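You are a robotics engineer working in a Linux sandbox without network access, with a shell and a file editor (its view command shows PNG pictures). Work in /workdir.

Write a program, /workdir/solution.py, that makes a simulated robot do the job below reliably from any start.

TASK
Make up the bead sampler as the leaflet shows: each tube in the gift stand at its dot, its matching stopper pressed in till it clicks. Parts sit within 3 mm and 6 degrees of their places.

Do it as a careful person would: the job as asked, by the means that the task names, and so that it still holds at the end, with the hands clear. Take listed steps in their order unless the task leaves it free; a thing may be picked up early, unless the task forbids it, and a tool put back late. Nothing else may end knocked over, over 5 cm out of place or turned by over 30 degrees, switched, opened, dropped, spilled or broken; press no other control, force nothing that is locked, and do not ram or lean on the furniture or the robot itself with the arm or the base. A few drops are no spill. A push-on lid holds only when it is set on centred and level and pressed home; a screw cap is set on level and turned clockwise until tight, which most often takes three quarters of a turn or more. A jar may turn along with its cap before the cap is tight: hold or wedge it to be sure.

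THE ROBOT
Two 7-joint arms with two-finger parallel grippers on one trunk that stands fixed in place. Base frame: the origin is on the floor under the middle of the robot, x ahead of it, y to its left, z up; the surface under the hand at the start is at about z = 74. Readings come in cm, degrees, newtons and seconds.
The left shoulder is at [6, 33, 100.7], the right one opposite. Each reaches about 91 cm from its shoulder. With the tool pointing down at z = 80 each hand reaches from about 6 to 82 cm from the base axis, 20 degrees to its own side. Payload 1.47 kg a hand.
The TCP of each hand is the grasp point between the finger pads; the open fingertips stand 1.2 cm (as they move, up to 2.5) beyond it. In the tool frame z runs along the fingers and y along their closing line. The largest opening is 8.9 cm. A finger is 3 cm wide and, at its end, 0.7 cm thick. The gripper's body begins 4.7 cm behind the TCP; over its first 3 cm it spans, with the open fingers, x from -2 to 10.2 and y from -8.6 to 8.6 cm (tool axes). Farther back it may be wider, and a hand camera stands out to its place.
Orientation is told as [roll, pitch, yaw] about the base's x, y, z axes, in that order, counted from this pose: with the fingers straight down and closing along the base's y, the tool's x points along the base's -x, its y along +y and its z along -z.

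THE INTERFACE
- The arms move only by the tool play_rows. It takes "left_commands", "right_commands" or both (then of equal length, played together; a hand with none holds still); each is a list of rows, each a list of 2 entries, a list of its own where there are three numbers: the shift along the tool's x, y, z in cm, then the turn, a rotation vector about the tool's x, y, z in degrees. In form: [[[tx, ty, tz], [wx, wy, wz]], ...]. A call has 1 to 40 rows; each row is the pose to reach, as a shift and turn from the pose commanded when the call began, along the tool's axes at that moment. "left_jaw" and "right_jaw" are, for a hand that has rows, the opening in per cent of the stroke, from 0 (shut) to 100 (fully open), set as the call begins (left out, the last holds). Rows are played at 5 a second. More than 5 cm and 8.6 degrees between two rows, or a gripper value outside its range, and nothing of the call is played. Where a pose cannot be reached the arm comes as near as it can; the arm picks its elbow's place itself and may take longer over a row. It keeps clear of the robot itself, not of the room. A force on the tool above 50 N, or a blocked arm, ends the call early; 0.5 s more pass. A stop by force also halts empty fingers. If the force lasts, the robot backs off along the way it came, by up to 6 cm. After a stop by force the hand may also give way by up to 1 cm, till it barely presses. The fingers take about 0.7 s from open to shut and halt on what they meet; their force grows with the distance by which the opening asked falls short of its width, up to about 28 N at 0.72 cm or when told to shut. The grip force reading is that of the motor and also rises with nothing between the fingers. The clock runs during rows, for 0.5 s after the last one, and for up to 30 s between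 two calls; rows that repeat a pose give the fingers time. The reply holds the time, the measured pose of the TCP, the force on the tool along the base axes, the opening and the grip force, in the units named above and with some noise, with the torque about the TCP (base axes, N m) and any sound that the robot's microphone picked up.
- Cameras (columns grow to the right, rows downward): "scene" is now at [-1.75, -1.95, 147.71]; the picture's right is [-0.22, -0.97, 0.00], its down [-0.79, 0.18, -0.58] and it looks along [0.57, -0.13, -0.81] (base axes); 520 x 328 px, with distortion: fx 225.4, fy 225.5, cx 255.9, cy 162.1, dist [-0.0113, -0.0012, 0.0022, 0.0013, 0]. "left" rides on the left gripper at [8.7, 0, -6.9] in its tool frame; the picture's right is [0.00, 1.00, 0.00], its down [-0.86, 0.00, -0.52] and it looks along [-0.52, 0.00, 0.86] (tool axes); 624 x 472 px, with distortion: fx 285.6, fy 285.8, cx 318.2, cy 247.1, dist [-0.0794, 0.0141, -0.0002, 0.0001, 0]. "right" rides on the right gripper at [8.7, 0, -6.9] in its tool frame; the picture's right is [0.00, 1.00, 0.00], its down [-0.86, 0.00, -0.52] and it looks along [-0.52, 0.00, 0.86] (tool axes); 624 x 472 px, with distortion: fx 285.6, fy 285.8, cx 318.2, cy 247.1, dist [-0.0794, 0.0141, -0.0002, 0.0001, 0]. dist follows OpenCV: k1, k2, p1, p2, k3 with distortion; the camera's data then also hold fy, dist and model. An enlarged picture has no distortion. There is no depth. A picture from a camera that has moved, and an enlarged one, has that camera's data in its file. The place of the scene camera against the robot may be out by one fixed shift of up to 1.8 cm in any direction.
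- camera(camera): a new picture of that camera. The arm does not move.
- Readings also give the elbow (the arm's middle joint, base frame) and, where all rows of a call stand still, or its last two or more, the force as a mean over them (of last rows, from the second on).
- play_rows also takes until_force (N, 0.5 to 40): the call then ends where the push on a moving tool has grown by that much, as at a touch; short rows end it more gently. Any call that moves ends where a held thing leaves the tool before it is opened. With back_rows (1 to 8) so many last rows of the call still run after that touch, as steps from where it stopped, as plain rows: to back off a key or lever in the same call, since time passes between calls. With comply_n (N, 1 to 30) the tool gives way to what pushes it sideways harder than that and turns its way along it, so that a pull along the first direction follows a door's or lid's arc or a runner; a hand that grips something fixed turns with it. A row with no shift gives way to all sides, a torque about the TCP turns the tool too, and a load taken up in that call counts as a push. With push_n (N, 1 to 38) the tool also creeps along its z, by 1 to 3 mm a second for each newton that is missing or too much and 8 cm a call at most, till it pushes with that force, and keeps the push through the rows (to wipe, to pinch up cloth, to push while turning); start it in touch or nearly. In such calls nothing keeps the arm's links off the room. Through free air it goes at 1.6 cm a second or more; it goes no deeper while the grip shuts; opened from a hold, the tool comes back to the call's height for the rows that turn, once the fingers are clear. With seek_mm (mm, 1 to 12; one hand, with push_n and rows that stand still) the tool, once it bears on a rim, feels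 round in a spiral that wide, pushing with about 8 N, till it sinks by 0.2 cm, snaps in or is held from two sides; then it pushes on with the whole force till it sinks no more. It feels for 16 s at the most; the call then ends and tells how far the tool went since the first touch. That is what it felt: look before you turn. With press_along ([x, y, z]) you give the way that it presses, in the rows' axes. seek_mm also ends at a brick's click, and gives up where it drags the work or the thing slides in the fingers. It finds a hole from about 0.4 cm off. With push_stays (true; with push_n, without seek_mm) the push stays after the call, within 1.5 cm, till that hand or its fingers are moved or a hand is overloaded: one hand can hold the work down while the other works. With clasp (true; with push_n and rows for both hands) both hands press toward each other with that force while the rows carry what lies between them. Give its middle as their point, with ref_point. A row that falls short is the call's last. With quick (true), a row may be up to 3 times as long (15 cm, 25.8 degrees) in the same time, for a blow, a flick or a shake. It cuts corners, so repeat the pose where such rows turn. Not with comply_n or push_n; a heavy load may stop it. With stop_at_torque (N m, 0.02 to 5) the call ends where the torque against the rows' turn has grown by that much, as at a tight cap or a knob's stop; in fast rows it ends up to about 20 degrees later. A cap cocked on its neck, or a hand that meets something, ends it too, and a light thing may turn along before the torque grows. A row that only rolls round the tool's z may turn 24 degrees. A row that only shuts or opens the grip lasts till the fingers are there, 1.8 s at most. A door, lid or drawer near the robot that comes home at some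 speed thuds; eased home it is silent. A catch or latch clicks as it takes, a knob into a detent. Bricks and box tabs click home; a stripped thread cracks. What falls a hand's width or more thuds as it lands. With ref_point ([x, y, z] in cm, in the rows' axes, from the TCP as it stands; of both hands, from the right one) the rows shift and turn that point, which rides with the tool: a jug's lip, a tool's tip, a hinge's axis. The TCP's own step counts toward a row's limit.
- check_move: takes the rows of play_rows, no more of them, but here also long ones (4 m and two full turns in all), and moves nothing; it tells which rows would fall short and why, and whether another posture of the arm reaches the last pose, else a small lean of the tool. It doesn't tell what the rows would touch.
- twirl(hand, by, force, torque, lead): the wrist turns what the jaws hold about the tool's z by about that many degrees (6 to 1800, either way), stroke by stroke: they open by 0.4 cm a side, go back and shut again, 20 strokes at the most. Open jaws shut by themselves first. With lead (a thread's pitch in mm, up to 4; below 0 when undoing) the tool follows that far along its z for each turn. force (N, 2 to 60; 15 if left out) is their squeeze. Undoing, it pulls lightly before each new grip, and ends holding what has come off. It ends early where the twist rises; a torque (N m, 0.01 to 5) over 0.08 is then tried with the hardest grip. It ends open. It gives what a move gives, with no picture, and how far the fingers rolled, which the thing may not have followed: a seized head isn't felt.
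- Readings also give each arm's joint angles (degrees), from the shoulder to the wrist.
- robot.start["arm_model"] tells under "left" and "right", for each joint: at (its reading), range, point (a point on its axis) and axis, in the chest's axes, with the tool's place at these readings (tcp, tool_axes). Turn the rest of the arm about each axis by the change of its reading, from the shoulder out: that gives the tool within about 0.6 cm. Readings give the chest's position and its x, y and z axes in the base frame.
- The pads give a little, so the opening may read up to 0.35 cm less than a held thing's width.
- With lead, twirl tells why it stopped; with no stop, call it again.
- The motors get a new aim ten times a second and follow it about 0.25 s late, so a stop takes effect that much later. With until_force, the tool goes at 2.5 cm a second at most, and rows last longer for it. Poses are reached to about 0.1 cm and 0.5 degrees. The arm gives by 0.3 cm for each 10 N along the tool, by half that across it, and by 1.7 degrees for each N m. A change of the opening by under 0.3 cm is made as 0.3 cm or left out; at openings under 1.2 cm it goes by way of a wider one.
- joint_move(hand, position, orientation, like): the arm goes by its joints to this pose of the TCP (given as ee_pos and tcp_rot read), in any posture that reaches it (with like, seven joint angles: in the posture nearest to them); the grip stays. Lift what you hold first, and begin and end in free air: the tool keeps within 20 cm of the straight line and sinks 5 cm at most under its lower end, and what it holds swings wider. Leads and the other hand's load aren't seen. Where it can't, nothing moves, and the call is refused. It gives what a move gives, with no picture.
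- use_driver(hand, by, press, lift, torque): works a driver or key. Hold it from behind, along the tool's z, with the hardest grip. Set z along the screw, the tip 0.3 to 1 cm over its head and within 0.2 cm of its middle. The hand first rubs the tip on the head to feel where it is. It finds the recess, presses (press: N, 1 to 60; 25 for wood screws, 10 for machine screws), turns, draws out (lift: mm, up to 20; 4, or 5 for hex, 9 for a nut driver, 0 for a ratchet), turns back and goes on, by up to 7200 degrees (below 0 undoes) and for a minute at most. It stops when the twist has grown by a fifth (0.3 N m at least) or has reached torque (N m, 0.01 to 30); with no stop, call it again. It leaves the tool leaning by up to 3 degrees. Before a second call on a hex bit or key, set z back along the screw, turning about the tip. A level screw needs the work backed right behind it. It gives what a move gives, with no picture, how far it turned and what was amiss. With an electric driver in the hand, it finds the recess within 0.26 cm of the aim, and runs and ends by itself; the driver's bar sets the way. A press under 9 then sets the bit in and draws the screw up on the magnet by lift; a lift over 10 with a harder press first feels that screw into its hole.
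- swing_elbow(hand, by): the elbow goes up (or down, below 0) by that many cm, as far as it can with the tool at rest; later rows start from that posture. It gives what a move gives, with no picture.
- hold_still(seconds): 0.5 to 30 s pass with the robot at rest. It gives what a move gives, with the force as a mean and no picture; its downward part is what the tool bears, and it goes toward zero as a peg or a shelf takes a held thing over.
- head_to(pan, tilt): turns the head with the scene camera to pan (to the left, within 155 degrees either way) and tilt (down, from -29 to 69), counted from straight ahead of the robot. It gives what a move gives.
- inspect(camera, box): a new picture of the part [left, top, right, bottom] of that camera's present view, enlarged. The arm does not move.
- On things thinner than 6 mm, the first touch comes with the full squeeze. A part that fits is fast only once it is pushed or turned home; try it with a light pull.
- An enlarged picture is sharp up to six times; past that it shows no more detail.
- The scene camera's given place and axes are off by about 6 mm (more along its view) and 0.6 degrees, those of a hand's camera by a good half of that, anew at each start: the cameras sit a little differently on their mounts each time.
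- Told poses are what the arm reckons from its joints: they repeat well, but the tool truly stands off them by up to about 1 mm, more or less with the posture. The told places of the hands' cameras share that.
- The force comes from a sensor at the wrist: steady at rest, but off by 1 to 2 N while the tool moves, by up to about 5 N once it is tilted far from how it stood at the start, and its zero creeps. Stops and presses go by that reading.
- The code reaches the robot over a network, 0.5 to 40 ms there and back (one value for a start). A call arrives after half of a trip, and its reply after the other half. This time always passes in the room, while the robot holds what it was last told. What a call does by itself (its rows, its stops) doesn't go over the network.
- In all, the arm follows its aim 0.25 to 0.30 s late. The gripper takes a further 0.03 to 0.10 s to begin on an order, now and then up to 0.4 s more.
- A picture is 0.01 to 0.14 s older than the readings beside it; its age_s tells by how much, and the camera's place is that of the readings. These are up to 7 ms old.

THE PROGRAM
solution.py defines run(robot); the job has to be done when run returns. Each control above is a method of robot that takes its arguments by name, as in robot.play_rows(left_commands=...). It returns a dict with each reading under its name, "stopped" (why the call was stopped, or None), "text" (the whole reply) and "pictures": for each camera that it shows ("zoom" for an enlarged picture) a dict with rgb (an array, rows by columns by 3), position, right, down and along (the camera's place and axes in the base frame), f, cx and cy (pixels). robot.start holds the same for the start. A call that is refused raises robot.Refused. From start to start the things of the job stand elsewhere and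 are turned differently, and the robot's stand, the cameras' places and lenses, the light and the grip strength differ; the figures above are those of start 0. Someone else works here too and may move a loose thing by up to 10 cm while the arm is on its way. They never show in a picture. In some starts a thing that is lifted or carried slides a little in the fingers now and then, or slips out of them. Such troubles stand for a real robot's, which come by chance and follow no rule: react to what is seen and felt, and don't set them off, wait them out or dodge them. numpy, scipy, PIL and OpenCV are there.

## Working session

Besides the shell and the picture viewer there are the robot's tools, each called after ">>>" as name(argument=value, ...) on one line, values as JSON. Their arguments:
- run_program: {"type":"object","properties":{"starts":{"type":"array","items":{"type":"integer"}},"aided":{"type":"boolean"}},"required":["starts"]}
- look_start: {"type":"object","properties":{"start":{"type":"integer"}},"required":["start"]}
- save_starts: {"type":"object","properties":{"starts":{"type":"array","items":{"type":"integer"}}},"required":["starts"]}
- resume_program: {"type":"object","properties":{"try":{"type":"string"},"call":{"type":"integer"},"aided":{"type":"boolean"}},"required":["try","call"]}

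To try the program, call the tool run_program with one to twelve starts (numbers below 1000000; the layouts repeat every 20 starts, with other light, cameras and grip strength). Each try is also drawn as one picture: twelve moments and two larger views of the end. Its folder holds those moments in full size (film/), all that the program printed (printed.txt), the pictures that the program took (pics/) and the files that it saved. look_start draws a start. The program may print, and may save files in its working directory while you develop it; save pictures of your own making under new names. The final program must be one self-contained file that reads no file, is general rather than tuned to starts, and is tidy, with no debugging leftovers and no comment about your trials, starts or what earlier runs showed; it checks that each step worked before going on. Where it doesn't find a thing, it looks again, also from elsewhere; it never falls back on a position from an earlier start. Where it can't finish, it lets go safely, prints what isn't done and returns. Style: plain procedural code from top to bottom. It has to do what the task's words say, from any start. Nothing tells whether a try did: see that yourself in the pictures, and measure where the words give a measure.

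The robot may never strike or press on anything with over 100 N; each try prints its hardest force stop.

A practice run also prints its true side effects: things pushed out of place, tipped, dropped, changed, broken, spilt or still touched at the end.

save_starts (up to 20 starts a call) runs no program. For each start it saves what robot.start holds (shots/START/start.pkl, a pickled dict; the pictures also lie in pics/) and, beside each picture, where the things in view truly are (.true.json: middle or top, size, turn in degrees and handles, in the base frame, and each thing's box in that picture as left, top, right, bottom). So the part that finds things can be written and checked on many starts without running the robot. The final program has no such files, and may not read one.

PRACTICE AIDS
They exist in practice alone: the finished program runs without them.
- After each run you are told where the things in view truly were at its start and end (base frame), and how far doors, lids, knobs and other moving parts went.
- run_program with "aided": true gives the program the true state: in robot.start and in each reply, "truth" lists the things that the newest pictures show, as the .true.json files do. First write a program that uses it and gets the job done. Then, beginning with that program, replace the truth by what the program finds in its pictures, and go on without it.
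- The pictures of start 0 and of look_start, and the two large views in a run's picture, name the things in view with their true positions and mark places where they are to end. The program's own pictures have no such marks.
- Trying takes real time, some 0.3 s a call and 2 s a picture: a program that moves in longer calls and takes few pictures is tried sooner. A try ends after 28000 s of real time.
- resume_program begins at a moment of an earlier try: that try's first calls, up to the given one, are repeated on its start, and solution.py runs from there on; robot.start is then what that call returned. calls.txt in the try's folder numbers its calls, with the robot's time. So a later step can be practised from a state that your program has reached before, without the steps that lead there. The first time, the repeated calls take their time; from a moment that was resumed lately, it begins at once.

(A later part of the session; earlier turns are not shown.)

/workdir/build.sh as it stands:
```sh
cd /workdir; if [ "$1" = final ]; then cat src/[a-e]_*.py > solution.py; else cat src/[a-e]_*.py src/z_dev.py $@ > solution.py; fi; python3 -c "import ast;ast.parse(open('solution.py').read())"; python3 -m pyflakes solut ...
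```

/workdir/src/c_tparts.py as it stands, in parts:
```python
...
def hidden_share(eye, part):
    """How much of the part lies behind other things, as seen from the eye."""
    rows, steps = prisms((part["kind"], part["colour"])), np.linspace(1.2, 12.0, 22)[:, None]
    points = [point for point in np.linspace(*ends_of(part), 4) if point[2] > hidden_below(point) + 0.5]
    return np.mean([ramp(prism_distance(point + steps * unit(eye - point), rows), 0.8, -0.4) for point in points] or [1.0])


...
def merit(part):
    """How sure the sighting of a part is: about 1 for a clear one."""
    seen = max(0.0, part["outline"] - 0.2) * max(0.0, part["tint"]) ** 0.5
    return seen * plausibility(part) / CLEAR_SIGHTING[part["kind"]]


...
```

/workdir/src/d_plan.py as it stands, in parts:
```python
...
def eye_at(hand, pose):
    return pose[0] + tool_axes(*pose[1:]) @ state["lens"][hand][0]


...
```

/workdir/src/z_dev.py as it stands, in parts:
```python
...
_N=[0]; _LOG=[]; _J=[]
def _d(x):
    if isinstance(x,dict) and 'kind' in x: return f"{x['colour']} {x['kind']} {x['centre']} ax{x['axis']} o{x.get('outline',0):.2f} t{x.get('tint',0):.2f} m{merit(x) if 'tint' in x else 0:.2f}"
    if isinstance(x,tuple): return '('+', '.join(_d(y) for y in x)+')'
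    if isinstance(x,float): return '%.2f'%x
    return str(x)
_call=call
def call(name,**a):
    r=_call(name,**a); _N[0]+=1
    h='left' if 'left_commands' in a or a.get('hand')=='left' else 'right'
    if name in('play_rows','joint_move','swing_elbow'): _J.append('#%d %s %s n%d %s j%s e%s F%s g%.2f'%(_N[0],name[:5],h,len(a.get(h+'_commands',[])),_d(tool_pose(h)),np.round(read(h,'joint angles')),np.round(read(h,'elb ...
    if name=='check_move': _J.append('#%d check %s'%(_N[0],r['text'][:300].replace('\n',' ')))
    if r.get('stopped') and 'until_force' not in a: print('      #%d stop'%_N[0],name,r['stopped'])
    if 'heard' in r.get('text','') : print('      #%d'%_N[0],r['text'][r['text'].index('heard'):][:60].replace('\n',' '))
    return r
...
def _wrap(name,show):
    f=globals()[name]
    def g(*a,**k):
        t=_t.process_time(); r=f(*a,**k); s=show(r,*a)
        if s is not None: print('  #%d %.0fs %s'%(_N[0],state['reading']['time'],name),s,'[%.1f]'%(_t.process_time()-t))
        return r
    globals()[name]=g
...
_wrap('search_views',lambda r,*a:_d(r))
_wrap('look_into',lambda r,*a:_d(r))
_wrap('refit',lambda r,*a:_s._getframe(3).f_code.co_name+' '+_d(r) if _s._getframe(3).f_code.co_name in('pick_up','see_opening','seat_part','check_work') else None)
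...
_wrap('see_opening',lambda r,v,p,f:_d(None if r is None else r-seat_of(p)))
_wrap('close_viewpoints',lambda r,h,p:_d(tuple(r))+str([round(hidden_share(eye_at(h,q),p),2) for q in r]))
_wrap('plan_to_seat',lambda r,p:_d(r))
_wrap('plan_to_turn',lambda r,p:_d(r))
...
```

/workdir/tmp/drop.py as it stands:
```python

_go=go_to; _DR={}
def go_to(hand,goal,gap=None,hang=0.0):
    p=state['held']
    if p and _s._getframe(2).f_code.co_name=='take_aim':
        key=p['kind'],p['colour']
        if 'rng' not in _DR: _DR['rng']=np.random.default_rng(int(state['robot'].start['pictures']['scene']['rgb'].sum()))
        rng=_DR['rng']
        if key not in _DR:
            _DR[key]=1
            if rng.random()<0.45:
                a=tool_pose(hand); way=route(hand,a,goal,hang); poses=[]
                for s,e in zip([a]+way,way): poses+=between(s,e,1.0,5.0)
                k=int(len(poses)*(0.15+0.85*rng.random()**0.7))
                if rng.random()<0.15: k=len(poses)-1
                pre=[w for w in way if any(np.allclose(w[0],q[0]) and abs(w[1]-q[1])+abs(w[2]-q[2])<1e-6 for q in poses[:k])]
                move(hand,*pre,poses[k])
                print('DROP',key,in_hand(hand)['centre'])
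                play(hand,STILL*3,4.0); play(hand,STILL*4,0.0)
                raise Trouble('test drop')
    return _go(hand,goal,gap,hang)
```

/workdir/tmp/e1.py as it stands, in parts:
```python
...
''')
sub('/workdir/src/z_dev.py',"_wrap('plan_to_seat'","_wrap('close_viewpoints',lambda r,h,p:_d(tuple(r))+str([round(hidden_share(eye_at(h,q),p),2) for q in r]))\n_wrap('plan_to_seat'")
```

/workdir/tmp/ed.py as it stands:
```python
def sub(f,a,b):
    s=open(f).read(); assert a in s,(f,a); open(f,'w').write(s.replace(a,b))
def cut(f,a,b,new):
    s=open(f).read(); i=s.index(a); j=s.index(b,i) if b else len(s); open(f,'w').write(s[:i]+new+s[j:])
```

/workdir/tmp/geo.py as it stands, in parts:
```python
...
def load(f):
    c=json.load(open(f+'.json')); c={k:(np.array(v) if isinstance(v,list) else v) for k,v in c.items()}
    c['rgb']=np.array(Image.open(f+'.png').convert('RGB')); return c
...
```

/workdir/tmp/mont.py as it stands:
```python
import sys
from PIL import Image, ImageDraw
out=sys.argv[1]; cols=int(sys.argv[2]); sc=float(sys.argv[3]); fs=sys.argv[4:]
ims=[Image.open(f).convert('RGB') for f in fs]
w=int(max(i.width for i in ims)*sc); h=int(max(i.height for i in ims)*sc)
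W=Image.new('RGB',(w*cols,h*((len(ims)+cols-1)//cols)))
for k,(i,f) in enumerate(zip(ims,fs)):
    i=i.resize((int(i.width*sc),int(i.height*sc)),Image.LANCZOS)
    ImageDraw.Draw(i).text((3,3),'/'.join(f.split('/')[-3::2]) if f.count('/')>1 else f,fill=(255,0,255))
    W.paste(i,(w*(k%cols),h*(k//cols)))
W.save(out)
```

```bash
cd /workdir; cat > tmp/e6.py <<'EOF'
from ed import *
f='/workdir/src/z_dev.py'
sub(f,"    r=_call(name,**a); _N[0]+=1\n","""    r=_call(name,**a); _N[0]+=1
    t=r.get('truth') or []
    for x in (t['things'] if isinstance(t,dict) else t):
        if isinstance(x,dict) and 'name' in x: _T[x['name']]=(x.get('centre'),x.get('tilt'))
""")
sub(f,"_N=[0];","_N=[0]; _T={};")
sub(f,"_wrap('look_into',lambda r,*a:_d(r))","_wrap('look_into',lambda r,p:_d(r)+(' TRUE %s'%(_T.get(p['colour']+(' bead tube' if p['kind']=='tube' else ' stopper')),) if _T else ''))\n_wrap('closest_fit',lambda r,*a:None if merit(r)>0.6 else _d(r))")
sub(f,"_wrap('close_viewpoints',lambda r,h,p:_d(tuple(r))+str([round(hidden_share(eye_at(h,q),p),2) for q in r]))\n","")
EOF
cd tmp; python3 e6.py; cd ..; cat > tmp/sum2.sh <<'EOF'
cd /workdir; for d in runs/$1_*; do echo "== $d"; grep -v '^ *$' $d/printed.txt | grep -v '^ ' | sed 's/; the commanded.*//; s/the \(left\|right\) hand stopped: stopped in //' | cut -c1-150 | grep -v 'test drop' | sed 's/^DROP (.\([a-z]*\).,..\([a-z]*\).*/d:\2 \1/' | uniq -c | awk '{printf "%s;", $0}' | tr -s ' '; echo; done
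EOF
sh build.sh tmp/drop.py
```

```text
(no output)
```

>>> run_program(starts=[140,141,142,144,145,146], aided=true)

```text
start 140: the program ran to its end; ended at 590 s after 363 calls; force stops 0; side effects: none; picture: runs/032_start140/film.png
truly, at the start (base frame, cm): red bead tube middle [53.0, 12.7, 78.9], turned 47.0 degrees; orange bead tube middle [49.6, 21.9, 78.9], turned 4.0 degrees; yellow bead tube middle [42.6, 8.9, 78.9], turned -55.0 degrees; green bead tube middle [56.5, 6.0, 79.2], turned -90.0 degrees; blue bead tube middle [58.2, 20.8, 78.9], turned -30.0 degrees; red stopper middle [42.6, -36.7, 76.2], turned -99.0 degrees; orange stopper middle [60.0, -23.1, 76.2], turned 119.0 degrees; yellow stopper middle [50.5, -32.3, 76.2], turned 127.0 degrees; green stopper middle [58.6, -37.5, 76.2], turned -156.0 degrees; blue stopper middle [44.2, -25.3, 76.2], turned -36.0 degrees; walnut gift stand middle [52.5, -12.0, 77.0], turned -90.0 degrees; cream project board middle [50.0, -12.0, 75.8], turned -90.0 degrees
truly, at the end (base frame, cm): red bead tube middle [52.9, -3.6, 79.7], turned 80.0 degrees; orange bead tube middle [52.9, -7.8, 79.7], turned 3.0 degrees; yellow bead tube middle [52.9, -12.1, 79.7], turned -55.0 degrees; green bead tube middle [52.9, -16.2, 79.7], turned -90.0 degrees; blue bead tube middle [53.0, -20.4, 79.7], turned 1.0 degrees; red stopper middle [52.9, -3.6, 83.7], turned -122.0 degrees; orange stopper middle [52.9, -7.8, 83.7], turned -167.0 degrees; yellow stopper middle [52.9, -12.1, 83.7], turned 126.0 degrees; green stopper middle [52.9, -16.2, 83.7], turned -156.0 degrees; blue stopper middle [53.0, -20.4, 83.7], turned -36.0 degrees; walnut gift stand middle [52.5, -12.0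, 77.0], turned -90.0 degrees; cream project board middle [50.0, -12.0, 75.8], turned -90.0 degrees

start 141: the program ran to its end; ended at 540 s after 327 calls; force stops 0; side effects: none; picture: runs/032_start141/film.png
truly, at the start (base frame, cm): red bead tube middle [61.5, 21.5, 79.2], turned -90.0 degrees; orange bead tube middle [47.1, 26.8, 78.9], turned 61.0 degrees; yellow bead tube middle [50.9, 13.3, 78.9], turned 42.0 degrees; green bead tube middle [61.5, 16.0, 79.2], turned -90.0 degrees; blue bead tube middle [61.5, 27.0, 79.2], turned -90.0 degrees; red stopper middle [51.0, -27.3, 76.2], turned -47.0 degrees; orange stopper middle [63.7, -20.8, 76.2], turned 59.0 degrees; yellow stopper middle [57.0, -25.0, 76.2], turned -90.0 degrees; green stopper middle [61.4, -27.3, 76.2], turned -54.0 degrees; blue stopper middle [43.1, -15.4, 76.2], turned 112.0 degrees; walnut gift stand middle [57.5, -2.0, 77.0], turned -90.0 degrees; cream project board middle [55.0, -2.0, 75.8], turned -90.0 degrees
truly, at the end (base frame, cm): red bead tube middle [57.8, 6.4, 79.7], turned -91.0 degrees; orange bead tube middle [57.8, 2.1, 79.7], turned 57.0 degrees; yellow bead tube middle [57.9, -2.0, 79.7], turned -153.0 degrees; green bead tube middle [57.9, -6.3, 79.7], turned -89.0 degrees; blue bead tube middle [58.0, -10.4, 79.7], turned -90.0 degrees; red stopper middle [57.8, 6.4, 83.7], turned -46.0 degrees; orange stopper middle [57.8, 2.1, 83.7], turned 60.0 degrees; yellow stopper middle [57.9, -2.0, 83.7], turned -119.0 degrees; green stopper middle [57.9, -6.3, 83.7], turned -99.0 degrees; blue stopper middle [58.0, -10.4, 83.7], turned 52.0 degrees

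start 142: the program ran to its end; ended at 562 s after 360 calls; force stops 0; side effects: none; picture: runs/032_start142/film.png
truly, at the start (base frame, cm): red bead tube middle [61.5, 21.5, 79.2], turned -90.0 degrees; orange bead tube middle [51.8, 31.8, 78.9], turned 110.0 degrees; yellow bead tube middle [47.4, 22.1, 78.9], turned 116.0 degrees; green bead tube middle [58.2, 16.3, 78.9], turned 28.0 degrees; blue bead tube middle [65.1, 30.4, 78.9], turned -132.0 degrees; red stopper middle [48.8, -27.0, 76.2], turned -157.0 degrees; orange stopper middle [64.7, -10.1, 76.2], turned -128.0 degrees; yellow stopper middle [56.0, -23.5, 76.2], turned 86.0 degrees; green stopper middle [65.0, -28.3, 76.2], turned -52.0 degrees; blue stopper middle [46.7, -19.9, 76.2], turned -69.0 degrees; walnut gift stand middle [57.5, -2.0, 77.0], turned -90.0 degrees; cream project board middle [55.0, -2.0, 75.8], turned -90.0 degrees
truly, at the end (base frame, cm): red bead tube middle [57.9, 6.3, 79.7], turned -96.0 degrees; orange bead tube middle [57.9, 2.1, 79.7], turned 110.0 degrees; yellow bead tube middle [57.9, -2.1, 79.7], turned 116.0 degrees; green bead tube middle [57.9, -6.3, 79.7], turned 28.0 degrees; blue bead tube middle [57.9, -10.4, 79.7], turned -132.0 degrees; red stopper middle [57.9, 6.3, 83.7], turned -62.0 degrees; orange stopper middle [57.9, 2.1, 83.7], turned -53.0 degrees; yellow stopper middle [57.9, -2.1, 83.7], turned 84.0 degrees; green stopper middle [57.9, -6.3, 83.7], turned -78.0 degrees; blue stopper middle [57.9, -10.4, 83.7], turned -69.0 degrees

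start 144: the program ran to its end; ended at 575 s after 357 calls; force stops 0; side effects: none; picture: runs/032_start144/film.png
truly, at the start (base frame, cm): red bead tube middle [61.5, 16.5, 79.2], turned -90.0 degrees; orange bead tube middle [47.4, 17.5, 78.9], turned 162.0 degrees; yellow bead tube middle [45.0, 12.7, 78.9], turned 53.0 degrees; green bead tube middle [58.9, 8.1, 78.9], turned -17.0 degrees; blue bead tube middle [64.3, 26.5, 78.9], turned 93.0 degrees; red stopper middle [46.9, -35.2, 76.2], turned -76.0 degrees; orange stopper middle [60.7, -26.3, 76.2], turned 85.0 degrees; yellow stopper middle [57.0, -30.0, 76.2], turned -90.0 degrees; green stopper middle [59.3, -39.2, 76.2], turned -32.0 degrees; blue stopper middle [47.9, -22.9, 76.2], turned -70.0 degrees; walnut gift stand middle [57.5, -7.0, 77.0], turned -90.0 degrees; cream project board middle [55.0, -7.0, 75.8], turned -90.0 degrees
truly, at the end (base frame, cm): red bead tube middle [57.9, 1.6, 79.7], turned -91.0 degrees; orange bead tube middle [58.0, -2.6, 79.7], turned 162.0 degrees; yellow bead tube middle [58.0, -6.8, 79.7], turned 53.0 degrees; green bead tube middle [58.0, -11.0, 79.7], turned -17.0 degrees; blue bead tube middle [58.0, -15.1, 79.7], turned -74.0 degrees; red stopper middle [57.9, 1.6, 83.7], turned -77.0 degrees; orange stopper middle [58.0, -2.6, 83.7], turned 74.0 degrees; yellow stopper middle [58.0, -6.8, 83.7], turned -90.0 degrees; green stopper middle [58.0, -11.0, 83.7], turned -31.0 degrees; blue stopper middle [58.0, -15.1, 83.7], turned -70.0 degrees

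start 145: the program ran to its end; ended at 3835 s after 1622 calls; force stops 0; side effects: none; picture: runs/032_start145/film.png
truly, at the start (base frame, cm): red bead tube middle [51.5, 16.5, 79.2], turned -90.0 degrees; orange bead tube middle [35.2, 21.6, 78.9], turned 57.0 degrees; yellow bead tube middle [37.9, 8.6, 78.9], turned -81.0 degrees; green bead tube middle [51.5, 11.0, 79.2], turned -90.0 degrees; blue bead tube middle [51.5, 22.0, 79.2], turned -90.0 degrees; red stopper middle [34.6, -36.1, 76.2], turned 162.0 degrees; orange stopper middle [48.3, -24.2, 76.2], turned 35.0 degrees; yellow stopper middle [46.0, -29.8, 76.2], turned 149.0 degrees; green stopper middle [54.2, -31.8, 76.2], turned 44.0 degrees; blue stopper middle [44.1, -25.4, 76.2], turned -90.0 degrees; walnut gift stand middle [47.5, -7.0, 77.0], turned -90.0 degrees; cream project board middle [45.0, -7.0, 75.8], turned -90.0 degrees; leaflet middle [74.5, -14.5, 87.3], turned -82.0 degrees
truly, at the end (base frame, cm): red bead tube middle [48.0, 1.4, 79.7], turned -93.0 degrees; orange bead tube middle [48.0, -2.8, 79.7], turned 53.0 degrees; yellow bead tube middle [48.0, -6.9, 79.7], turned -81.0 degrees; green bead tube middle [48.0, -11.2, 79.7], turned -90.0 degrees; blue bead tube middle [40.8, -10.2, 77.1], turned -93.0 degrees; red stopper middle [48.0, 1.4, 83.7], turned 162.0 degrees; orange stopper middle [48.0, -2.8, 83.7], turned -135.0 degrees; yellow stopper middle [48.0, -6.9, 83.7], turned -132.0 degrees; green stopper middle [48.0, -11.2, 83.7], turned 45.0 degrees; blue stopper middle [42.5, 1.4, 76.4], turned -160.0 degrees; walnut gift stand middle [47.5, -7.0, 77.0], turned -90.0 degrees; cream project board middle [45.0, -7.0, 75.8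], turned -90.0 degrees

start 146: the program ran to its end; ended at 9 s after 6 calls; force stops 0; side effects: none; picture: runs/032_start146/film.png
truly, at the start (base frame, cm): red bead tube middle [71.5, 16.5, 79.2], turned -90.0 degrees; orange bead tube middle [52.2, 15.9, 78.9], turned 124.0 degrees; yellow bead tube middle [56.4, 9.3, 78.9], turned 71.0 degrees; green bead tube middle [67.8, 9.6, 78.9], turned 28.0 degrees; blue bead tube middle [71.5, 22.0, 79.2], turned -90.0 degrees; red stopper middle [54.3, -33.9, 76.2], turned 142.0 degrees; orange stopper middle [67.8, -21.8, 76.2], turned -109.0 degrees; yellow stopper middle [67.0, -30.0, 76.2], turned -90.0 degrees; green stopper middle [69.5, -42.7, 75.0], turned -12.0 degrees; blue stopper middle [59.4, -17.8, 76.2], turned -102.0 degrees; walnut gift stand middle [67.5, -7.0, 77.0], turned -90.0 degrees; cream project board middle [65.0, -7.0, 75.8], turned -90.0 degrees
truly, at the end (base frame, cm): red bead tube middle [71.5, 16.5, 79.2], turned -90.0 degrees; orange bead tube middle [52.2, 15.9, 78.9], turned 124.0 degrees; yellow bead tube middle [56.4, 9.3, 78.9], turned 71.0 degrees; green bead tube middle [67.8, 9.6, 78.9], turned 28.0 degrees; blue bead tube middle [71.5, 22.0, 79.2], turned -90.0 degrees; red stopper middle [54.3, -33.9, 76.2], turned 142.0 degrees; orange stopper middle [67.8, -21.8, 76.2], turned -109.0 degrees; yellow stopper middle [67.0, -30.0, 76.2], turned -90.0 degrees; green stopper middle [69.5, -42.7, 75.0], turned -12.0 degrees; blue stopper middle [59.4, -17.8, 76.2], turned -102.0 degrees
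```

```bash
sh /workdir/tmp/sum2.sh 032
```

```text
== runs/032_start140
 1 d:green tube; 1 d:red tube; 1 d:red stopper; 1 The red stopper: the fingers missed it.; 1 The bead sampler is made up.; 1 cpu 98 mem 495;
== runs/032_start141
 1 d:yellow tube; 1 d:orange tube; 1 d:green stopper; 1 d:blue stopper; 1 The bead sampler is made up.; 1 cpu 72 mem 467;
== runs/032_start142
 1 d:orange tube; 1 d:red tube; 1 The red stopper: it is not between the fingers.; 1 d:red stopper; 1 d:green stopper; 1 The bead sampler is made up.; 1 cpu 82 mem 465;
== runs/032_start144
 1 d:blue tube; 1 The orange stopper: it is not between the fingers.; 1 The bead sampler is made up.; 1 cpu 83 mem 461;
== runs/032_start145
 1 d:orange tube; 1 d:orange stopper; 1 d:yellow stopper; 1 The yellow stopper: the left hand fell short of its pose.; 1 The blue stopper: row 8 (right hand): the held thing left the tool; 1 The blue stopper: row 23 (right hand): the held thing left the tool; 3 The blue stopper: its opening is not to be seen.; 1 Trouble: row 8 (right hand): the held thing left the tool; 1 Trouble: it is not in the fingers as it was.; 18 The blue stopper: no hand has a clear way to it.; 1 The blue stopper: row 9 (right hand): the held thing left the tool; 1 The blue stopper: row 8 (left hand): the held thing left the tool; 4 The blue stopper: no hand has a clear way to it.; 1 Not done: blue stopper.; 1 cpu 1480 mem 479;
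== runs/032_start146
 2 Looking again: the right hand stopped: stopped (right hand): the arm was blocked (forearm on something outside); 1 Giving up: the right hand stopped: stopped (right hand): the arm was blocked (forearm on something outside); 1 Not done: red tube, orange tube, yellow tube, green tube, blue tube, red stopper, orange stopper, yellow stopper, green stopper, blue stopper.; 1 cpu 1 mem 100;
```

```bash
cd /workdir; cat runs/032_start146/joints.txt | cut -c1-220; echo; grep -v '^ *$' runs/032_start146/printed.txt | cut -c1-250; cat runs/032_start146/calls.txt | cut -c1-300; ls runs/032_start146 runs/032_start146/film
```

```text
#1 joint left n0 ([ 30.    41.96 103.96], 90.10, 0.00) j[ -18.  -45.   -2.  142.   -1.   83. -109.] e[-10.  28. 125.] F[-0.1 -0.1  0.1] g8.88
#2 joint right n0 ([ 32.02 -31.71 105.99], -60.01, 3.10) j[  23.  -46.  -15.  138.   -7.   86. -108.] e[-10. -41. 125.] F[-0.5 -0.2 -0.3] g8.88
#3 joint left n0 ([ 30.02  42.07 103.96], 90.00, 0.00) j[ -18.  -45.   -2.  142.   -1.   83. -109.] e[-10.  28. 125.] F[-0.1  0.1  0.2] g8.88
#4 joint right n0 ([ 31.56 -31.87 105.13], -61.48, 4.10) j[  22.  -46.  -15.  139.   -7.   86. -107.] e[-10. -41. 125.] F[-0.2  0.4  0.2] g8.88
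#5 joint left n0 ([ 30.05  41.9  104.01], 90.00, 0.00) j[ -18.  -45.   -2.  142.   -1.   83. -109.] e[-10.  28. 125.] F[-0.1  0.1  0.4] g8.88
#6 joint right n0 ([ 31.24 -31.9  104.66], -62.23, 4.60) j[  21.  -46.  -15.  140.   -6.   86. -107.] e[-10. -41. 125.] F[0.1 0.  0.2] g8.88

      #2 stop joint_move stopped (right hand): the arm was blocked (forearm on something outside); the commanded pose is now the measured one
Looking again: the right hand stopped: stopped (right hand): the arm was blocked (forearm on something outside); the commanded pose is now the measured one.
      #4 stop joint_move stopped (right hand): the arm was blocked (forearm on something outside); the commanded pose is now the measured one
Looking again: the right hand stopped: stopped (right hand): the arm was blocked (forearm on something outside); the commanded pose is now the measured one.
      #6 stop joint_move stopped (right hand): the arm was blocked (forearm on something outside); the commanded pose is now the measured one
Giving up: the right hand stopped: stopped (right hand): the arm was blocked (forearm on something outside); the commanded pose is now the measured one.
Not done: red tube, orange tube, yellow tube, green tube, blue tube, red stopper, orange stopper, yellow stopper, green stopper, blue stopper.
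cpu 1 mem 100
1 2.9 s joint_move
2 5.2 s joint_move
3 5.9 s joint_move
4 7.1 s joint_move
5 8.0 s joint_move
6 8.9 s joint_move
runs/032_start146:
calls.txt
film
film.png
fits.pkl
joints.txt
log.pkl
pics
printed.txt
solution.py

runs/032_start146/film:
00_0s.png
01_0s.png
02_0s.png
03_5s.png
04_5s.png
05_5s.png
06_5s.png
07_5s.png
08_5s.png
09_9s.png
10_9s.png
11_9s.png
```

View /workdir/runs/032_start146/film.png

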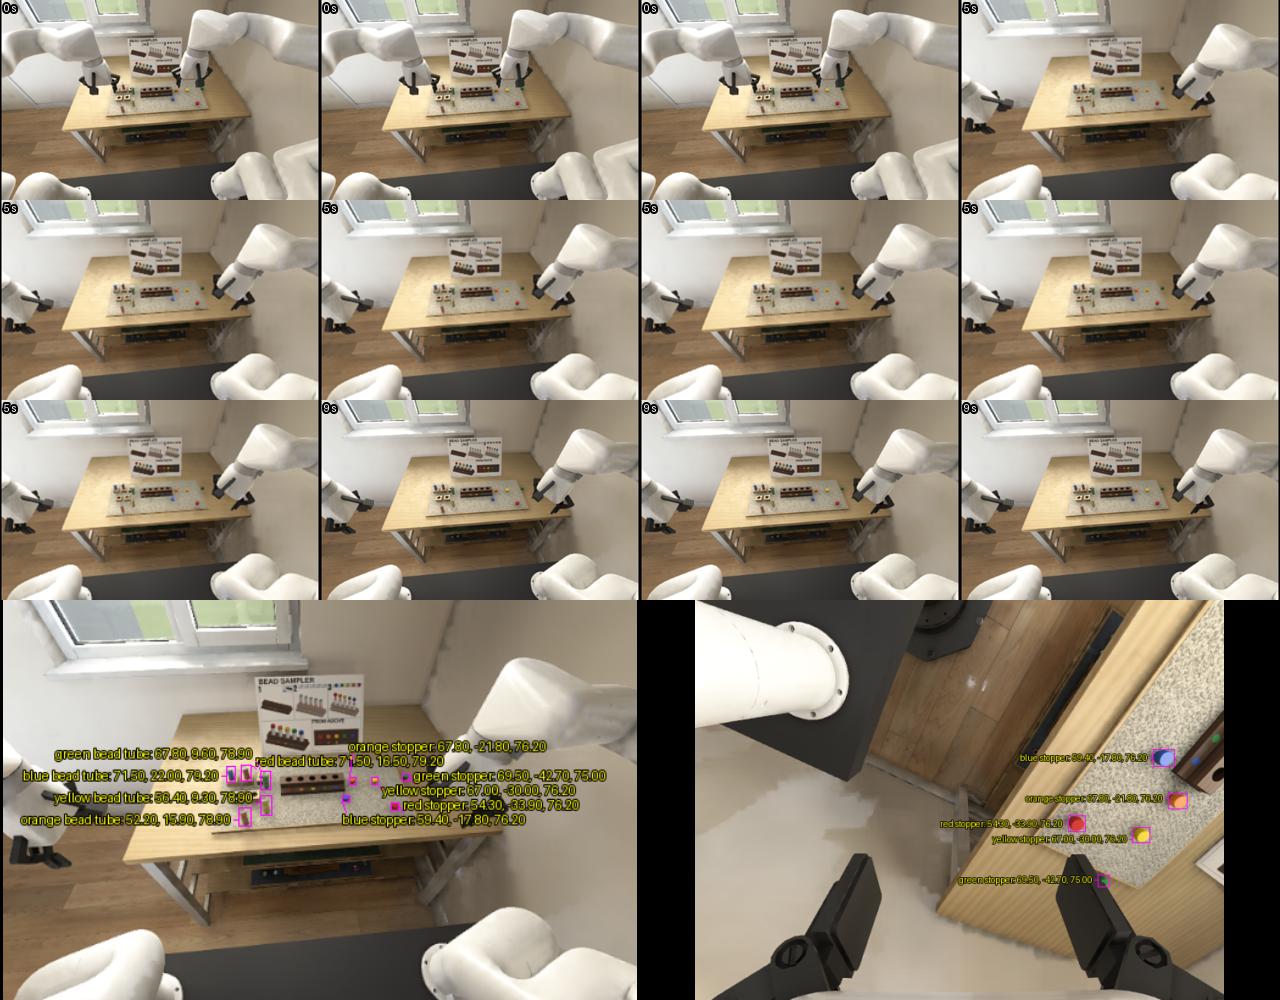

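```bash
cd /workdir; cat > solution.py <<'EOF'
def run(robot):
    for pan,tilt in((-60,30),(-100,30),(-140,30),(-100,60),(100,30),(150,30)):
        robot.head_to(pan=pan,tilt=tilt); robot.camera(camera="scene")
EOF
python3 - <<'EOF'
import pickle,json
for k in range(20):
    s=pickle.load(open(f'/workdir/shots/{k}/start.pkl','rb'))
    t=json.load(open(f'/workdir/shots/{k}/pics/000_scene.true.json'))['things']
    b=[x['centre'] for x in t if 'board' in x['name']]
    print(k,b,s['right_elbow'],s['right_ee_pos'],s['left_elbow'],s['left_ee_pos'])
EOF
grep -h '^#' runs/0[23]*/joints.txt | grep ' right ' | awk -F'[][]' '{split($6,e," "); k=int(e[1]/5)*5" "int(e[2]/5)*5; c[k]++} END{for(k in c)print k,c[k]}' | sort -n -k1 -k2 | awk '{printf "(%s,%s):%s ",$1,$2,$3}'
```

```text
0 [[50.0, -12.0, 75.8]] [8.2, -44.71, 127.99] [42.19, -19.0, 100.96] [4.29, 34.4, 130.39] [38.23, 8.5, 108.44]
1 [[55.0, -2.0, 75.8]] [9.31, -41.79, 129.0] [43.4, -16.12, 106.52] [2.51, 37.4, 129.9] [41.59, 20.25, 107.08]
2 [[55.0, -2.0, 75.8]] [9.08, -41.29, 129.11] [43.4, -16.02, 102.76] [18.21, 44.0, 125.51] [57.21, 26.54, 100.32]
3 [[45.0, -2.0, 75.8]] [3.11, -41.7, 129.0] [36.21, -15.08, 108.21] [6.29, 47.71, 126.6] [42.98, 25.81, 100.81]
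4 [[55.0, -7.0, 75.8]] [6.61, -47.49, 126.71] [40.23, -22.88, 110.37] [7.81, 34.01, 130.41] [44.61, 12.38, 104.63]
5 [[45.0, -7.0, 75.8]] [7.68, -46.2, 127.31] [41.56, -20.31, 104.65] [3.61, 41.68, 129.11] [36.3, 14.75, 109.28]
6 [[65.0, -7.0, 75.8]] [8.99, -43.29, 128.49] [42.91, -17.42, 105.22] [4.61, 36.71, 130.21] [42.79, 17.79, 102.8]
7 [] [8.3, -51.31, 124.11] [41.37, -27.39, 110.69] [5.1, 38.4, 130.0] [37.61, 10.99, 107.77]
8 [[55.0, 3.0, 75.8]] [4.42, -35.59, 130.29] [38.03, -9.39, 107.25] [8.69, 47.48, 126.51] [41.19, 21.09, 109.51]
9 [[45.0, -2.0, 75.8]] [3.0, -41.6, 128.99] [36.17, -14.99, 108.74] [1.5, 38.2, 129.71] [40.84, 21.64, 104.63]
10 [[60.0, -7.0, 75.8]] [8.29, -44.39, 128.07] [42.37, -18.61, 102.56] [12.81, 39.0, 129.09] [44.1, 67.81, 101.73]
11 [[55.0, 3.0, 75.8]] [9.9, -30.9, 130.1] [47.71, -11.08, 103.18] [2.78, 32.72, 130.32] [31.11, 64.2, 110.63]
12 [[45.0, -7.0, 75.8]] [9.1, -40.8, 129.3] [43.6, -15.56, 104.12] [2.87, 37.22, 130.02] [41.89, 19.71, 105.73]
13 [[55.0, -12.0, 75.8]] [6.01, -43.28, 128.59] [45.89, -28.11, 102.93] [4.5, 35.78, 130.31] [42.95, 17.34, 107.56]
14 [[55.0, -2.0, 75.8]] [7.62, -33.7, 130.39] [44.46, -12.94, 100.21] [1.99, 44.59, 127.79] [34.67, 18.21, 110.09]
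15 [[55.0, -12.0, 75.8]] [6.4, -48.1, 126.4] [40.24, -22.74, 107.5] [5.2, 38.0, 129.99] [37.68, 10.64, 109.76]
16 [[50.0, -12.0, 75.8]] [8.8, -22.09, 128.29] [49.91, -33.68, 103.35] [7.61, 34.39, 130.39] [44.45, 12.98, 103.42]
17 [[65.0, -7.0, 75.8]] [-1.19, -22.1, 127.41] [26.81, -53.74, 108.26] [4.9, 35.41, 130.39] [43.23, 16.49, 105.31]
18 [[50.0, 3.0, 75.8]] [9.3, -40.31, 129.39] [43.61, -15.35, 100.94] [6.01, 46.52, 127.2] [44.87, 28.85, 102.91]
19 [[55.0, -2.0, 75.8]] [7.89, -45.51, 127.69] [41.84, -19.87, 106.68] [3.2, 36.89, 130.1] [42.12, 19.22, 106.36]
(-15,-35):6 (-15,-30):13 (-10,-45):3 (-10,-40):12 (-10,-35):62 (-10,-30):381 (-10,-25):68 (-10,-20):34 (-10,-15):1 (-5,-40):1 (-5,-35):34 (-5,-30):24 (-5,-25):13 (-5,-20):9 (-5,-10):1 (-5,-5):4 (0,-55):1 (0,-45):3 (0,-40):7 (0,-35):30 (0,-30):335 (0,-25):37 (0,-20):2 (0,-5):1 (0,0):478 (5,-45):2 (5,-40):4 (5,-35):21 (5,-30):298 (5,-25):10 (5,-20):2 (5,-15):1 (5,-10):8 (5,0):5 (10,-40):7 (10,-35):10 (10,-30):725 (10,-25):47 (10,-20):19 (10,-10):4 (15,-45):1 (15,-35):81 (15,-30):865 (15,-25):213 (15,-20):6 (15,-15):6 (15,-10):2 (20,-50):1 (20,-45):5 (20,-40):2 (20,-35):97 (20,-30):762 (20,-25):765 (20,-20):84 (20,-15):5 (20,-10):14 (25,-50):4 (25,-45):1 (25,-40):13 (25,-35):100 (25,-30):159 (25,-25):375 (25,-20):311 (25,-15):26 (25,-10):3 (30,-40):2 (30,-35):25 (30,-30):19 (30,-25):83 (30,-20):22 
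```

>>> run_program(starts=[146], aided=true)

```text
start 146: the program ran to its end; ended at 11 s after 12 calls; force stops 0; side effects: none; picture: runs/033_start146/film.png
truly, at the start (base frame, cm): red bead tube middle [71.5, 16.5, 79.2], turned -90.0 degrees; orange bead tube middle [52.2, 15.9, 78.9], turned 124.0 degrees; yellow bead tube middle [56.4, 9.3, 78.9], turned 71.0 degrees; green bead tube middle [67.8, 9.6, 78.9], turned 28.0 degrees; blue bead tube middle [71.5, 22.0, 79.2], turned -90.0 degrees; red stopper middle [54.3, -33.9, 76.2], turned 142.0 degrees; orange stopper middle [67.8, -21.8, 76.2], turned -109.0 degrees; yellow stopper middle [67.0, -30.0, 76.2], turned -90.0 degrees; green stopper middle [69.5, -42.7, 75.0], turned -12.0 degrees; blue stopper middle [59.4, -17.8, 76.2], turned -102.0 degrees; walnut gift stand middle [67.5, -7.0, 77.0], turned -90.0 degrees; cream project board middle [65.0, -7.0, 75.8], turned -90.0 degrees
truly, at the end (base frame, cm): red bead tube middle [71.5, 16.5, 79.2], turned -90.0 degrees; orange bead tube middle [52.2, 15.9, 78.9], turned 124.0 degrees; yellow bead tube middle [56.4, 9.3, 78.9], turned 71.0 degrees; green bead tube middle [67.8, 9.6, 78.9], turned 28.0 degrees; blue bead tube middle [71.5, 22.0, 79.2], turned -90.0 degrees; red stopper middle [54.3, -33.9, 76.2], turned 142.0 degrees; orange stopper middle [67.8, -21.8, 76.2], turned -109.0 degrees; yellow stopper middle [67.0, -30.0, 76.2], turned -90.0 degrees; blue stopper middle [59.4, -17.8, 76.2], turned -102.0 degrees; walnut gift stand middle [67.5, -7.0, 77.0], turned -90.0 degrees; cream project board middle [65.0, -7.0, 75.8], turned -90.0 degrees
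```

```bash
cd /workdir; ls runs/033_start146/pics | grep png; python3 tmp/mont.py tmp/a.png 3 1.0 $(ls runs/033_start146/pics/*scene.png | tail -6)
```

```text
000_left.png
000_right.png
000_scene.png
002_scene.png
004_scene.png
006_scene.png
008_scene.png
010_scene.png
012_scene.png
```

View /workdir/tmp/a.png

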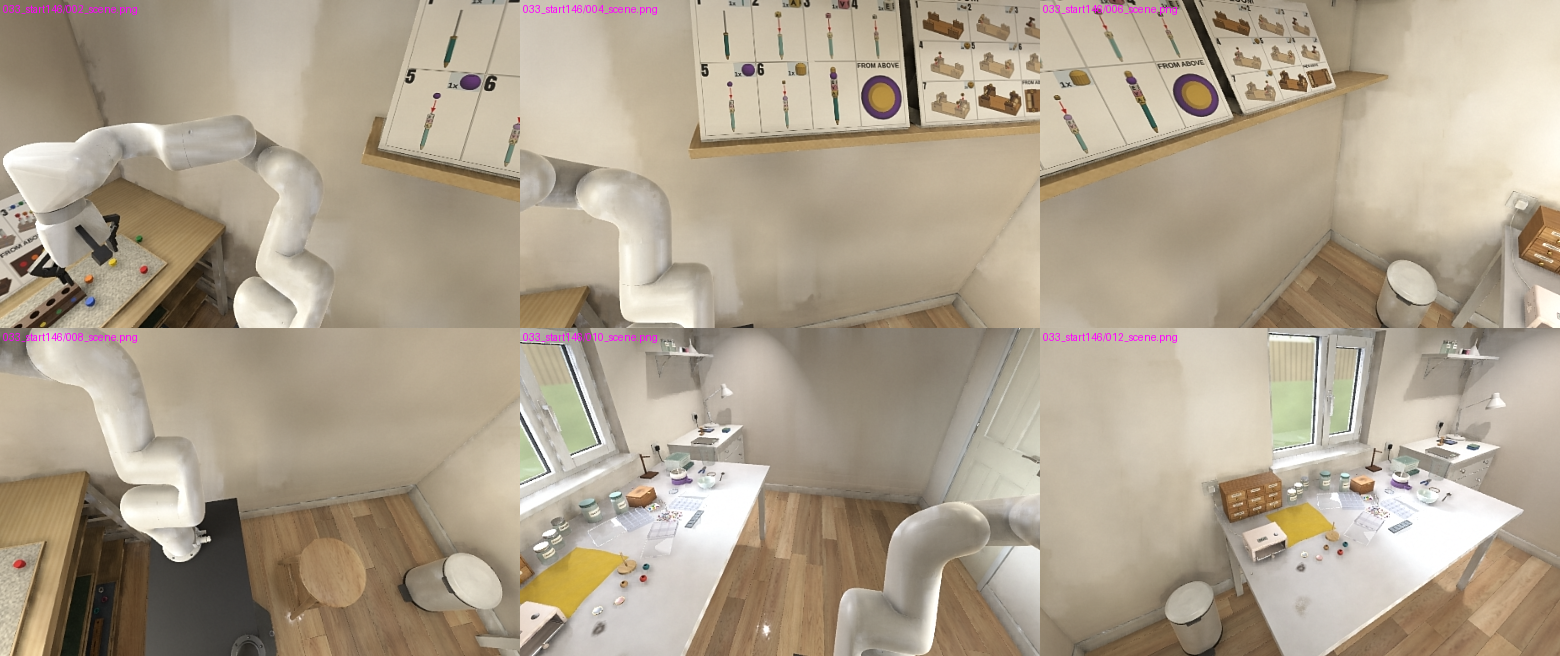

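```bash
cd /workdir; grep -v '^ *$' runs/032_start145/printed.txt | awk "/DROP \(.stopper., .yellow/{p=1} p" | grep -v 'refit\|closest_fit\|search_views None' | sed 's/; the commanded.*//' | cut -c1-210 | head -96
```

```text
DROP ('stopper', 'yellow') [ 46.86 -21.87  88.68]
      #246 heard: thud
The yellow stopper: test drop.
  #258 412s look_into yellow stopper [ 44.91 -22.18  76.46] ax[-0.96 -0.12  0.25] o0.72 t0.97 m0.88 TRUE ([44.7, -22.3, 76.4], 75) [8.5]
  #258 412s plan_to_seat None [0.5]
  #258 412s plan_to_turn None [1.1]
  #259 412s plan_by_ends (right, ([ 44.8  -21.29  78.59], -263.12, 5.00), ([ 37.26 -17.71  78.53], -263.12, 5.00)) [0.8]
  #263 430s lower False [0.03 0.   0.  ] F[ 0.1 -0.3  0. ] [0.0]
  #267 440s lower True [ 0.02 -0.01  1.57] F[ 0.3 -0.1 -0.1] [0.0]
  #275 454s look_into yellow stopper [ 37.56 -18.66  76.49] ax[-0.99 -0.14 -0.01] o0.77 t0.97 m0.97 TRUE ([37.3, -18.8, 76.4], 90) [8.2]
  #280 466s plan_to_seat (left, ([ 35.86 -18.89  78.28], 7.85, -35.00), ([48.18 -5.07 85.34], 90.00, 55.70)) [0.8]
  #284 475s lower False [-0.06 -0.02  0.05] F[ 1.4  0.7 -0.3] [0.0]
  #285 475s fit_hold [-0.41  2.53 55.93] -> [-0.35  2.61 54.28] y0.04 o0.90 [0.3]
      #288 MOVE ([ 35.4  -19.03  78.39], 8.00, -34.70) [ 56.6  37.5  16.  101.6 -60.5  52.  -59.7] -> ['([ 35.4  -19.03  91.  ], 8.00, -34.70)', '([48.18 -0.49 91.  ], 90.00, 55.93)', '([48.18 -0.49 89.41], 90.
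The yellow stopper: the left hand fell short of its pose.
  #293 490s fit_hold [-0.41  2.53 55.93] -> [-0.54  2.78 54.55] y0.06 o0.92 [0.2]
  #295 494s lower True [ 0.05 -0.01  1.65] F[1.8 2.3 1.7] [0.0]
  #301 501s look_into yellow stopper [34.6   7.4  76.32] ax[ 0. -0.  1.] o0.87 t0.83 m1.06 TRUE ([34.6, 7.4, 76.2], 0) [0.6]
  #302 501s plan_to_seat (left, ([34.6   7.4  78.57], 90.00, 0.00), ([48.18 -6.89 85.9 ], 90.00, 0.06)) [2.0]
  #306 510s lower False [-0.02 -0.08  0.07] F[0.2 0.6 0.4] [0.0]
  #307 510s fit_hold [-0.1   2.32  0.46] -> [-0.1   2.39 -0.31] y-0.01 o0.84 [0.3]
  #310 515s fit_hold [-0.1   2.32  0.46] -> [-0.14  2.37  0.34] y0.12 o0.77 [0.3]
  #310 515s see_opening [-0.1  -0.18  0.  ] [0.1]
  #313 520s lower True [ 0.08 -0.05  0.55] F[-0.1  0.7  0.7] [0.0]
      #314 heard: snap
  #319 527s press True [48.07 -7.08 86.  ] F[ 1.8 -0.3 -0.2] [0.0]
  #328 541s look_into green stopper [ 54.44 -31.73  76.3 ] ax[0. 0. 1.] o0.78 t0.97 m0.99 TRUE ([54.2, -31.8, 76.2], 0) [0.7]
  #329 541s plan_to_seat (right, ([ 54.44 -31.73  78.55], -90.00, 0.00), ([ 48.17 -11.09  85.9 ], -90.00, 0.00)) [1.5]
  #333 550s lower False [-0.04 -0.03 -0.1 ] F[-0.1 -0.2  0.1] [0.0]
  #334 550s fit_hold [0.03 2.15 0.  ] -> [0.06 2.14 0.26] y0.01 o0.83 [0.2]
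  #337 555s fit_hold [0.03 2.15 0.  ] -> [0.01 2.19 0.54] y0.05 o0.77 [0.3]
  #337 555s see_opening [ 0.05 -0.01  0.  ] [0.1]
  #340 560s lower True [0.02 0.02 0.6 ] F[-0.4 -0.2  0.3] [0.0]
      #341 heard: snap
  #345 566s press True [ 48.16 -11.16  85.85] F[1.7 0.6 2.2] [0.0]
  #352 573s look_into blue stopper [ 44.34 -25.28  76.34] ax[0. 0. 1.] o0.81 t0.98 m1.04 TRUE ([44.1, -25.4, 76.2], 0) [0.6]
  #353 573s plan_to_seat (right, ([ 44.34 -25.28  78.59], -90.00, 0.00), ([ 48.16 -15.29  85.9 ], -90.00, 0.00)) [1.8]
  #357 581s lower False [ 0.05  0.   -0.01] F[-0.1 -0.2  0.1] [0.0]
  #358 581s fit_hold [-0.    2.24 -0.1 ] -> [0.01 2.27 0.35] y-0.06 o0.81 [0.2]
      #360 stop play_rows stopped in row 8 (right hand): the held thing left the tool
      #360 MOVE ([ 44.36 -25.32  78.58], -90.00, -0.10) [  3.9   5.4   7.3 145.5  -1.7  29.  -77.4] -> ['([ 44.36 -25.32  91.  ], -90.00, -0.10)', '([ 48.16 -15.88  91.  ], -90.00, -0.10)', '([ 48.16 -15.88  89
The blue stopper: the right hand stopped: stopped in row 8 (right hand): the held thing left the tool
  #366 594s look_into None TRUE ([47.1, -21.0, 76.4], 90) [8.4]
  #374 615s search_views blue stopper [ 47.28 -21.04  75.86] ax[0. 0. 1.] o0.82 t0.87 m1.00 [0.6]
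  #379 624s look_into blue stopper [ 47.32 -20.95  76.48] ax[-0.07 -1.    0.01] o0.78 t0.95 m0.97 TRUE ([47.1, -21.0, 76.4], 90) [3.6]
  #380 624s plan_to_seat (right, ([ 47.22 -22.25  78.29], -274.30, -25.00), ([ 48.16 -17.09  84.96], -90.00, 64.57)) [1.0]
  #385 640s lower False [ 0.02 -0.03 -0.02] F[-0.2 -0.2  0.3] [0.0]
  #386 640s fit_hold [-0.44  2.19 65.49] -> [-0.38  2.17 65.58] y0.04 o0.86 [0.3]
      #388 stop play_rows stopped in row 23 (right hand): the held thing left the tool
      #388 heard: thud stopped in row 23 (right hand): the held thing l
      #388 MOVE ([ 47.23 -22.31  78.27], -274.38, -24.90) [-20.8  12.6  27.9 140.4  40.2  29.6  65.1] -> ['([ 47.23 -22.31  91.  ], -274.38, -24.90)', '([ 48.16 -22.69  91.  ], -90.00, 25.00)', '([ 48.16 -22.69
The blue stopper: the right hand stopped: stopped in row 23 (right hand): the held thing left the tool
  #398 668s look_into blue stopper [ 44.26 -24.96  76.41] ax[-0.81 -0.43  0.39] o0.72 t0.98 m0.88 TRUE ([44.0, -25.1, 76.4], 66) [12.5]
  #399 668s plan_to_seat (right, ([ 43.62 -25.31  78.35], -331.91, -10.00), ([ 48.16 -16.8   85.08], -90.00, 57.11)) [0.3]
  #404 687s lower False [-0.08  0.02 -0.01] F[-0.3 -0.2  0. ] [0.0]
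  #405 687s fit_hold [-0.44  2.05 56.7 ] -> [-0.35  2.01 56.48] y-0.09 o0.89 [0.2]
  #411 701s fit_hold [-0.44  2.05 56.7 ] -> [-0.    1.91 56.13] y0.05 o0.92 [0.3]
  #411 701s see_opening [0.12 0.19 0.  ] [0.2]
  #414 705s lower True [0.05 0.01 1.89] F[-0.5 -0.7  1.8] [0.0]
  #417 708s fit_hold [-0.    1.91 56.13] -> [ 0.04  1.95 55.34] y0.05 o0.93 [0.2]
  #417 708s see_opening [0.1 0.2 0. ] [0.1]
  #420 712s lower True [ 0.01 -0.08  1.38] F[ 0.  -0.3 -0.3] [0.0]
  #423 714s fit_hold [ 0.04  1.95 55.34] -> [-0.01  2.   53.59] y0.06 o0.93 [0.2]
  #423 714s see_opening None [0.1]
      #424 heard: thud
  #428 721s find_stand (array([47.87, -6.83, -0.32]), 'roygb') [0.6]
  #431 725s fit_hold [-0.01  2.   53.59] -> [-0.02  2.01 53.31] y0.06 o0.93 [0.2]
  #431 725s see_opening None [0.1]
The blue stopper: its opening is not to be seen.
  #437 734s fit_hold [-0.02  2.01 53.31] -> [ 0.01  1.92 54.57] y0.07 o0.90 [0.3]
  #439 737s lower True [-0.   -0.02  1.59] F[ 0.2 -0.8  1.2] [0.0]
  #445 745s look_into blue stopper [ 37.43 -15.87  76.32] ax[0. 0. 1.] o0.83 t0.98 m1.07 TRUE ([37.2, -16.0, 76.2], 0) [0.6]
  #446 745s plan_to_seat (right, ([ 37.44 -15.87  78.57], -90.00, 0.00), ([ 48.22 -15.24  85.9 ], -90.00, 0.11)) [2.1]
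  #450 754s lower False [-0.02  0.02 -0.03] F[-0.1 -0.4  0.1] [0.0]
  #451 754s fit_hold [-0.02  2.22 -0.09] -> [-0.01  2.26 -0.42] y0.01 o0.83 [0.2]
  #454 759s fit_hold [-0.02  2.22 -0.09] -> [-0.01  2.23 -0.76] y0.05 o0.79 [0.2]
  #454 759s see_opening None [0.1]
  #458 765s find_stand (array([47.86, -6.84, -0.38]), 'roygb') [0.5]
  #461 768s fit_hold [-0.01  2.23 -0.76] -> [-0.01  2.47 -1.11] y0.09 o0.80 [0.2]
  #461 768s see_opening None [0.1]
The blue stopper: its opening is not to be seen.
  #467 776s fit_hold [-0.01  2.47 -1.11] -> [-0.03  2.48  0.03] y0.06 o0.79 [0.2]
  #469 779s lower True [ 0.03 -0.04  1.55] F[-0.2  0.1  0. ] [0.0]
  #475 786s look_into blue stopper [ 40.17 -24.39  76.3 ] ax[-0.  0.  1.] o0.82 t0.98 m1.06 TRUE ([39.9, -24.5, 76.2], 0) [0.6]
  #476 786s plan_to_seat (right, ([ 40.17 -24.39  78.55], -90.00, 0.00), ([ 48.21 -15.24  85.9 ], -120.00, 0.03)) [3.8]
  #480 797s lower False [-0.04  0.05  0.01] F[-0.2 -0.3  0.1] [0.0]
  #481 797s fit_hold [-0.06  2.26  0.03] -> [-0.04  2.27  0.04] y-0.03 o0.82 [0.2]
  #484 801s fit_hold [-0.06  2.26  0.03] -> [-0.07  2.67  0.09] y0.05 o0.80 [0.2]
  #484 801s see_opening None [0.1]
  #488 808s find_stand (array([47.86, -6.85, -0.4 ]), 'roygb') [0.5]
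  #492 816s fit_hold [-0.07  2.67  0.09] -> [-0.15  2.61  0.25] y-0.09 o0.80 [0.2]
  #492 816s see_opening None [0.1]
The blue stopper: its opening is not to be seen.
      #494 stop play_rows stopped in row 8 (right hand): the held thing left the tool
      #494 heard: thud stopped in row 8 (right hand): the held thing le
      #494 MOVE ([ 48.04 -14.68  91.03], -254.90, 0.30) [ -4.2   1.9  28.  124.8  -1.4  53.5  99.6] -> ['([ 48.04 -14.68  91.03], -254.90, 0.30)', '([ 28. -35. 104.], -90.00, 0.00)', '([ 28. -35. 104.], -90.00,
```

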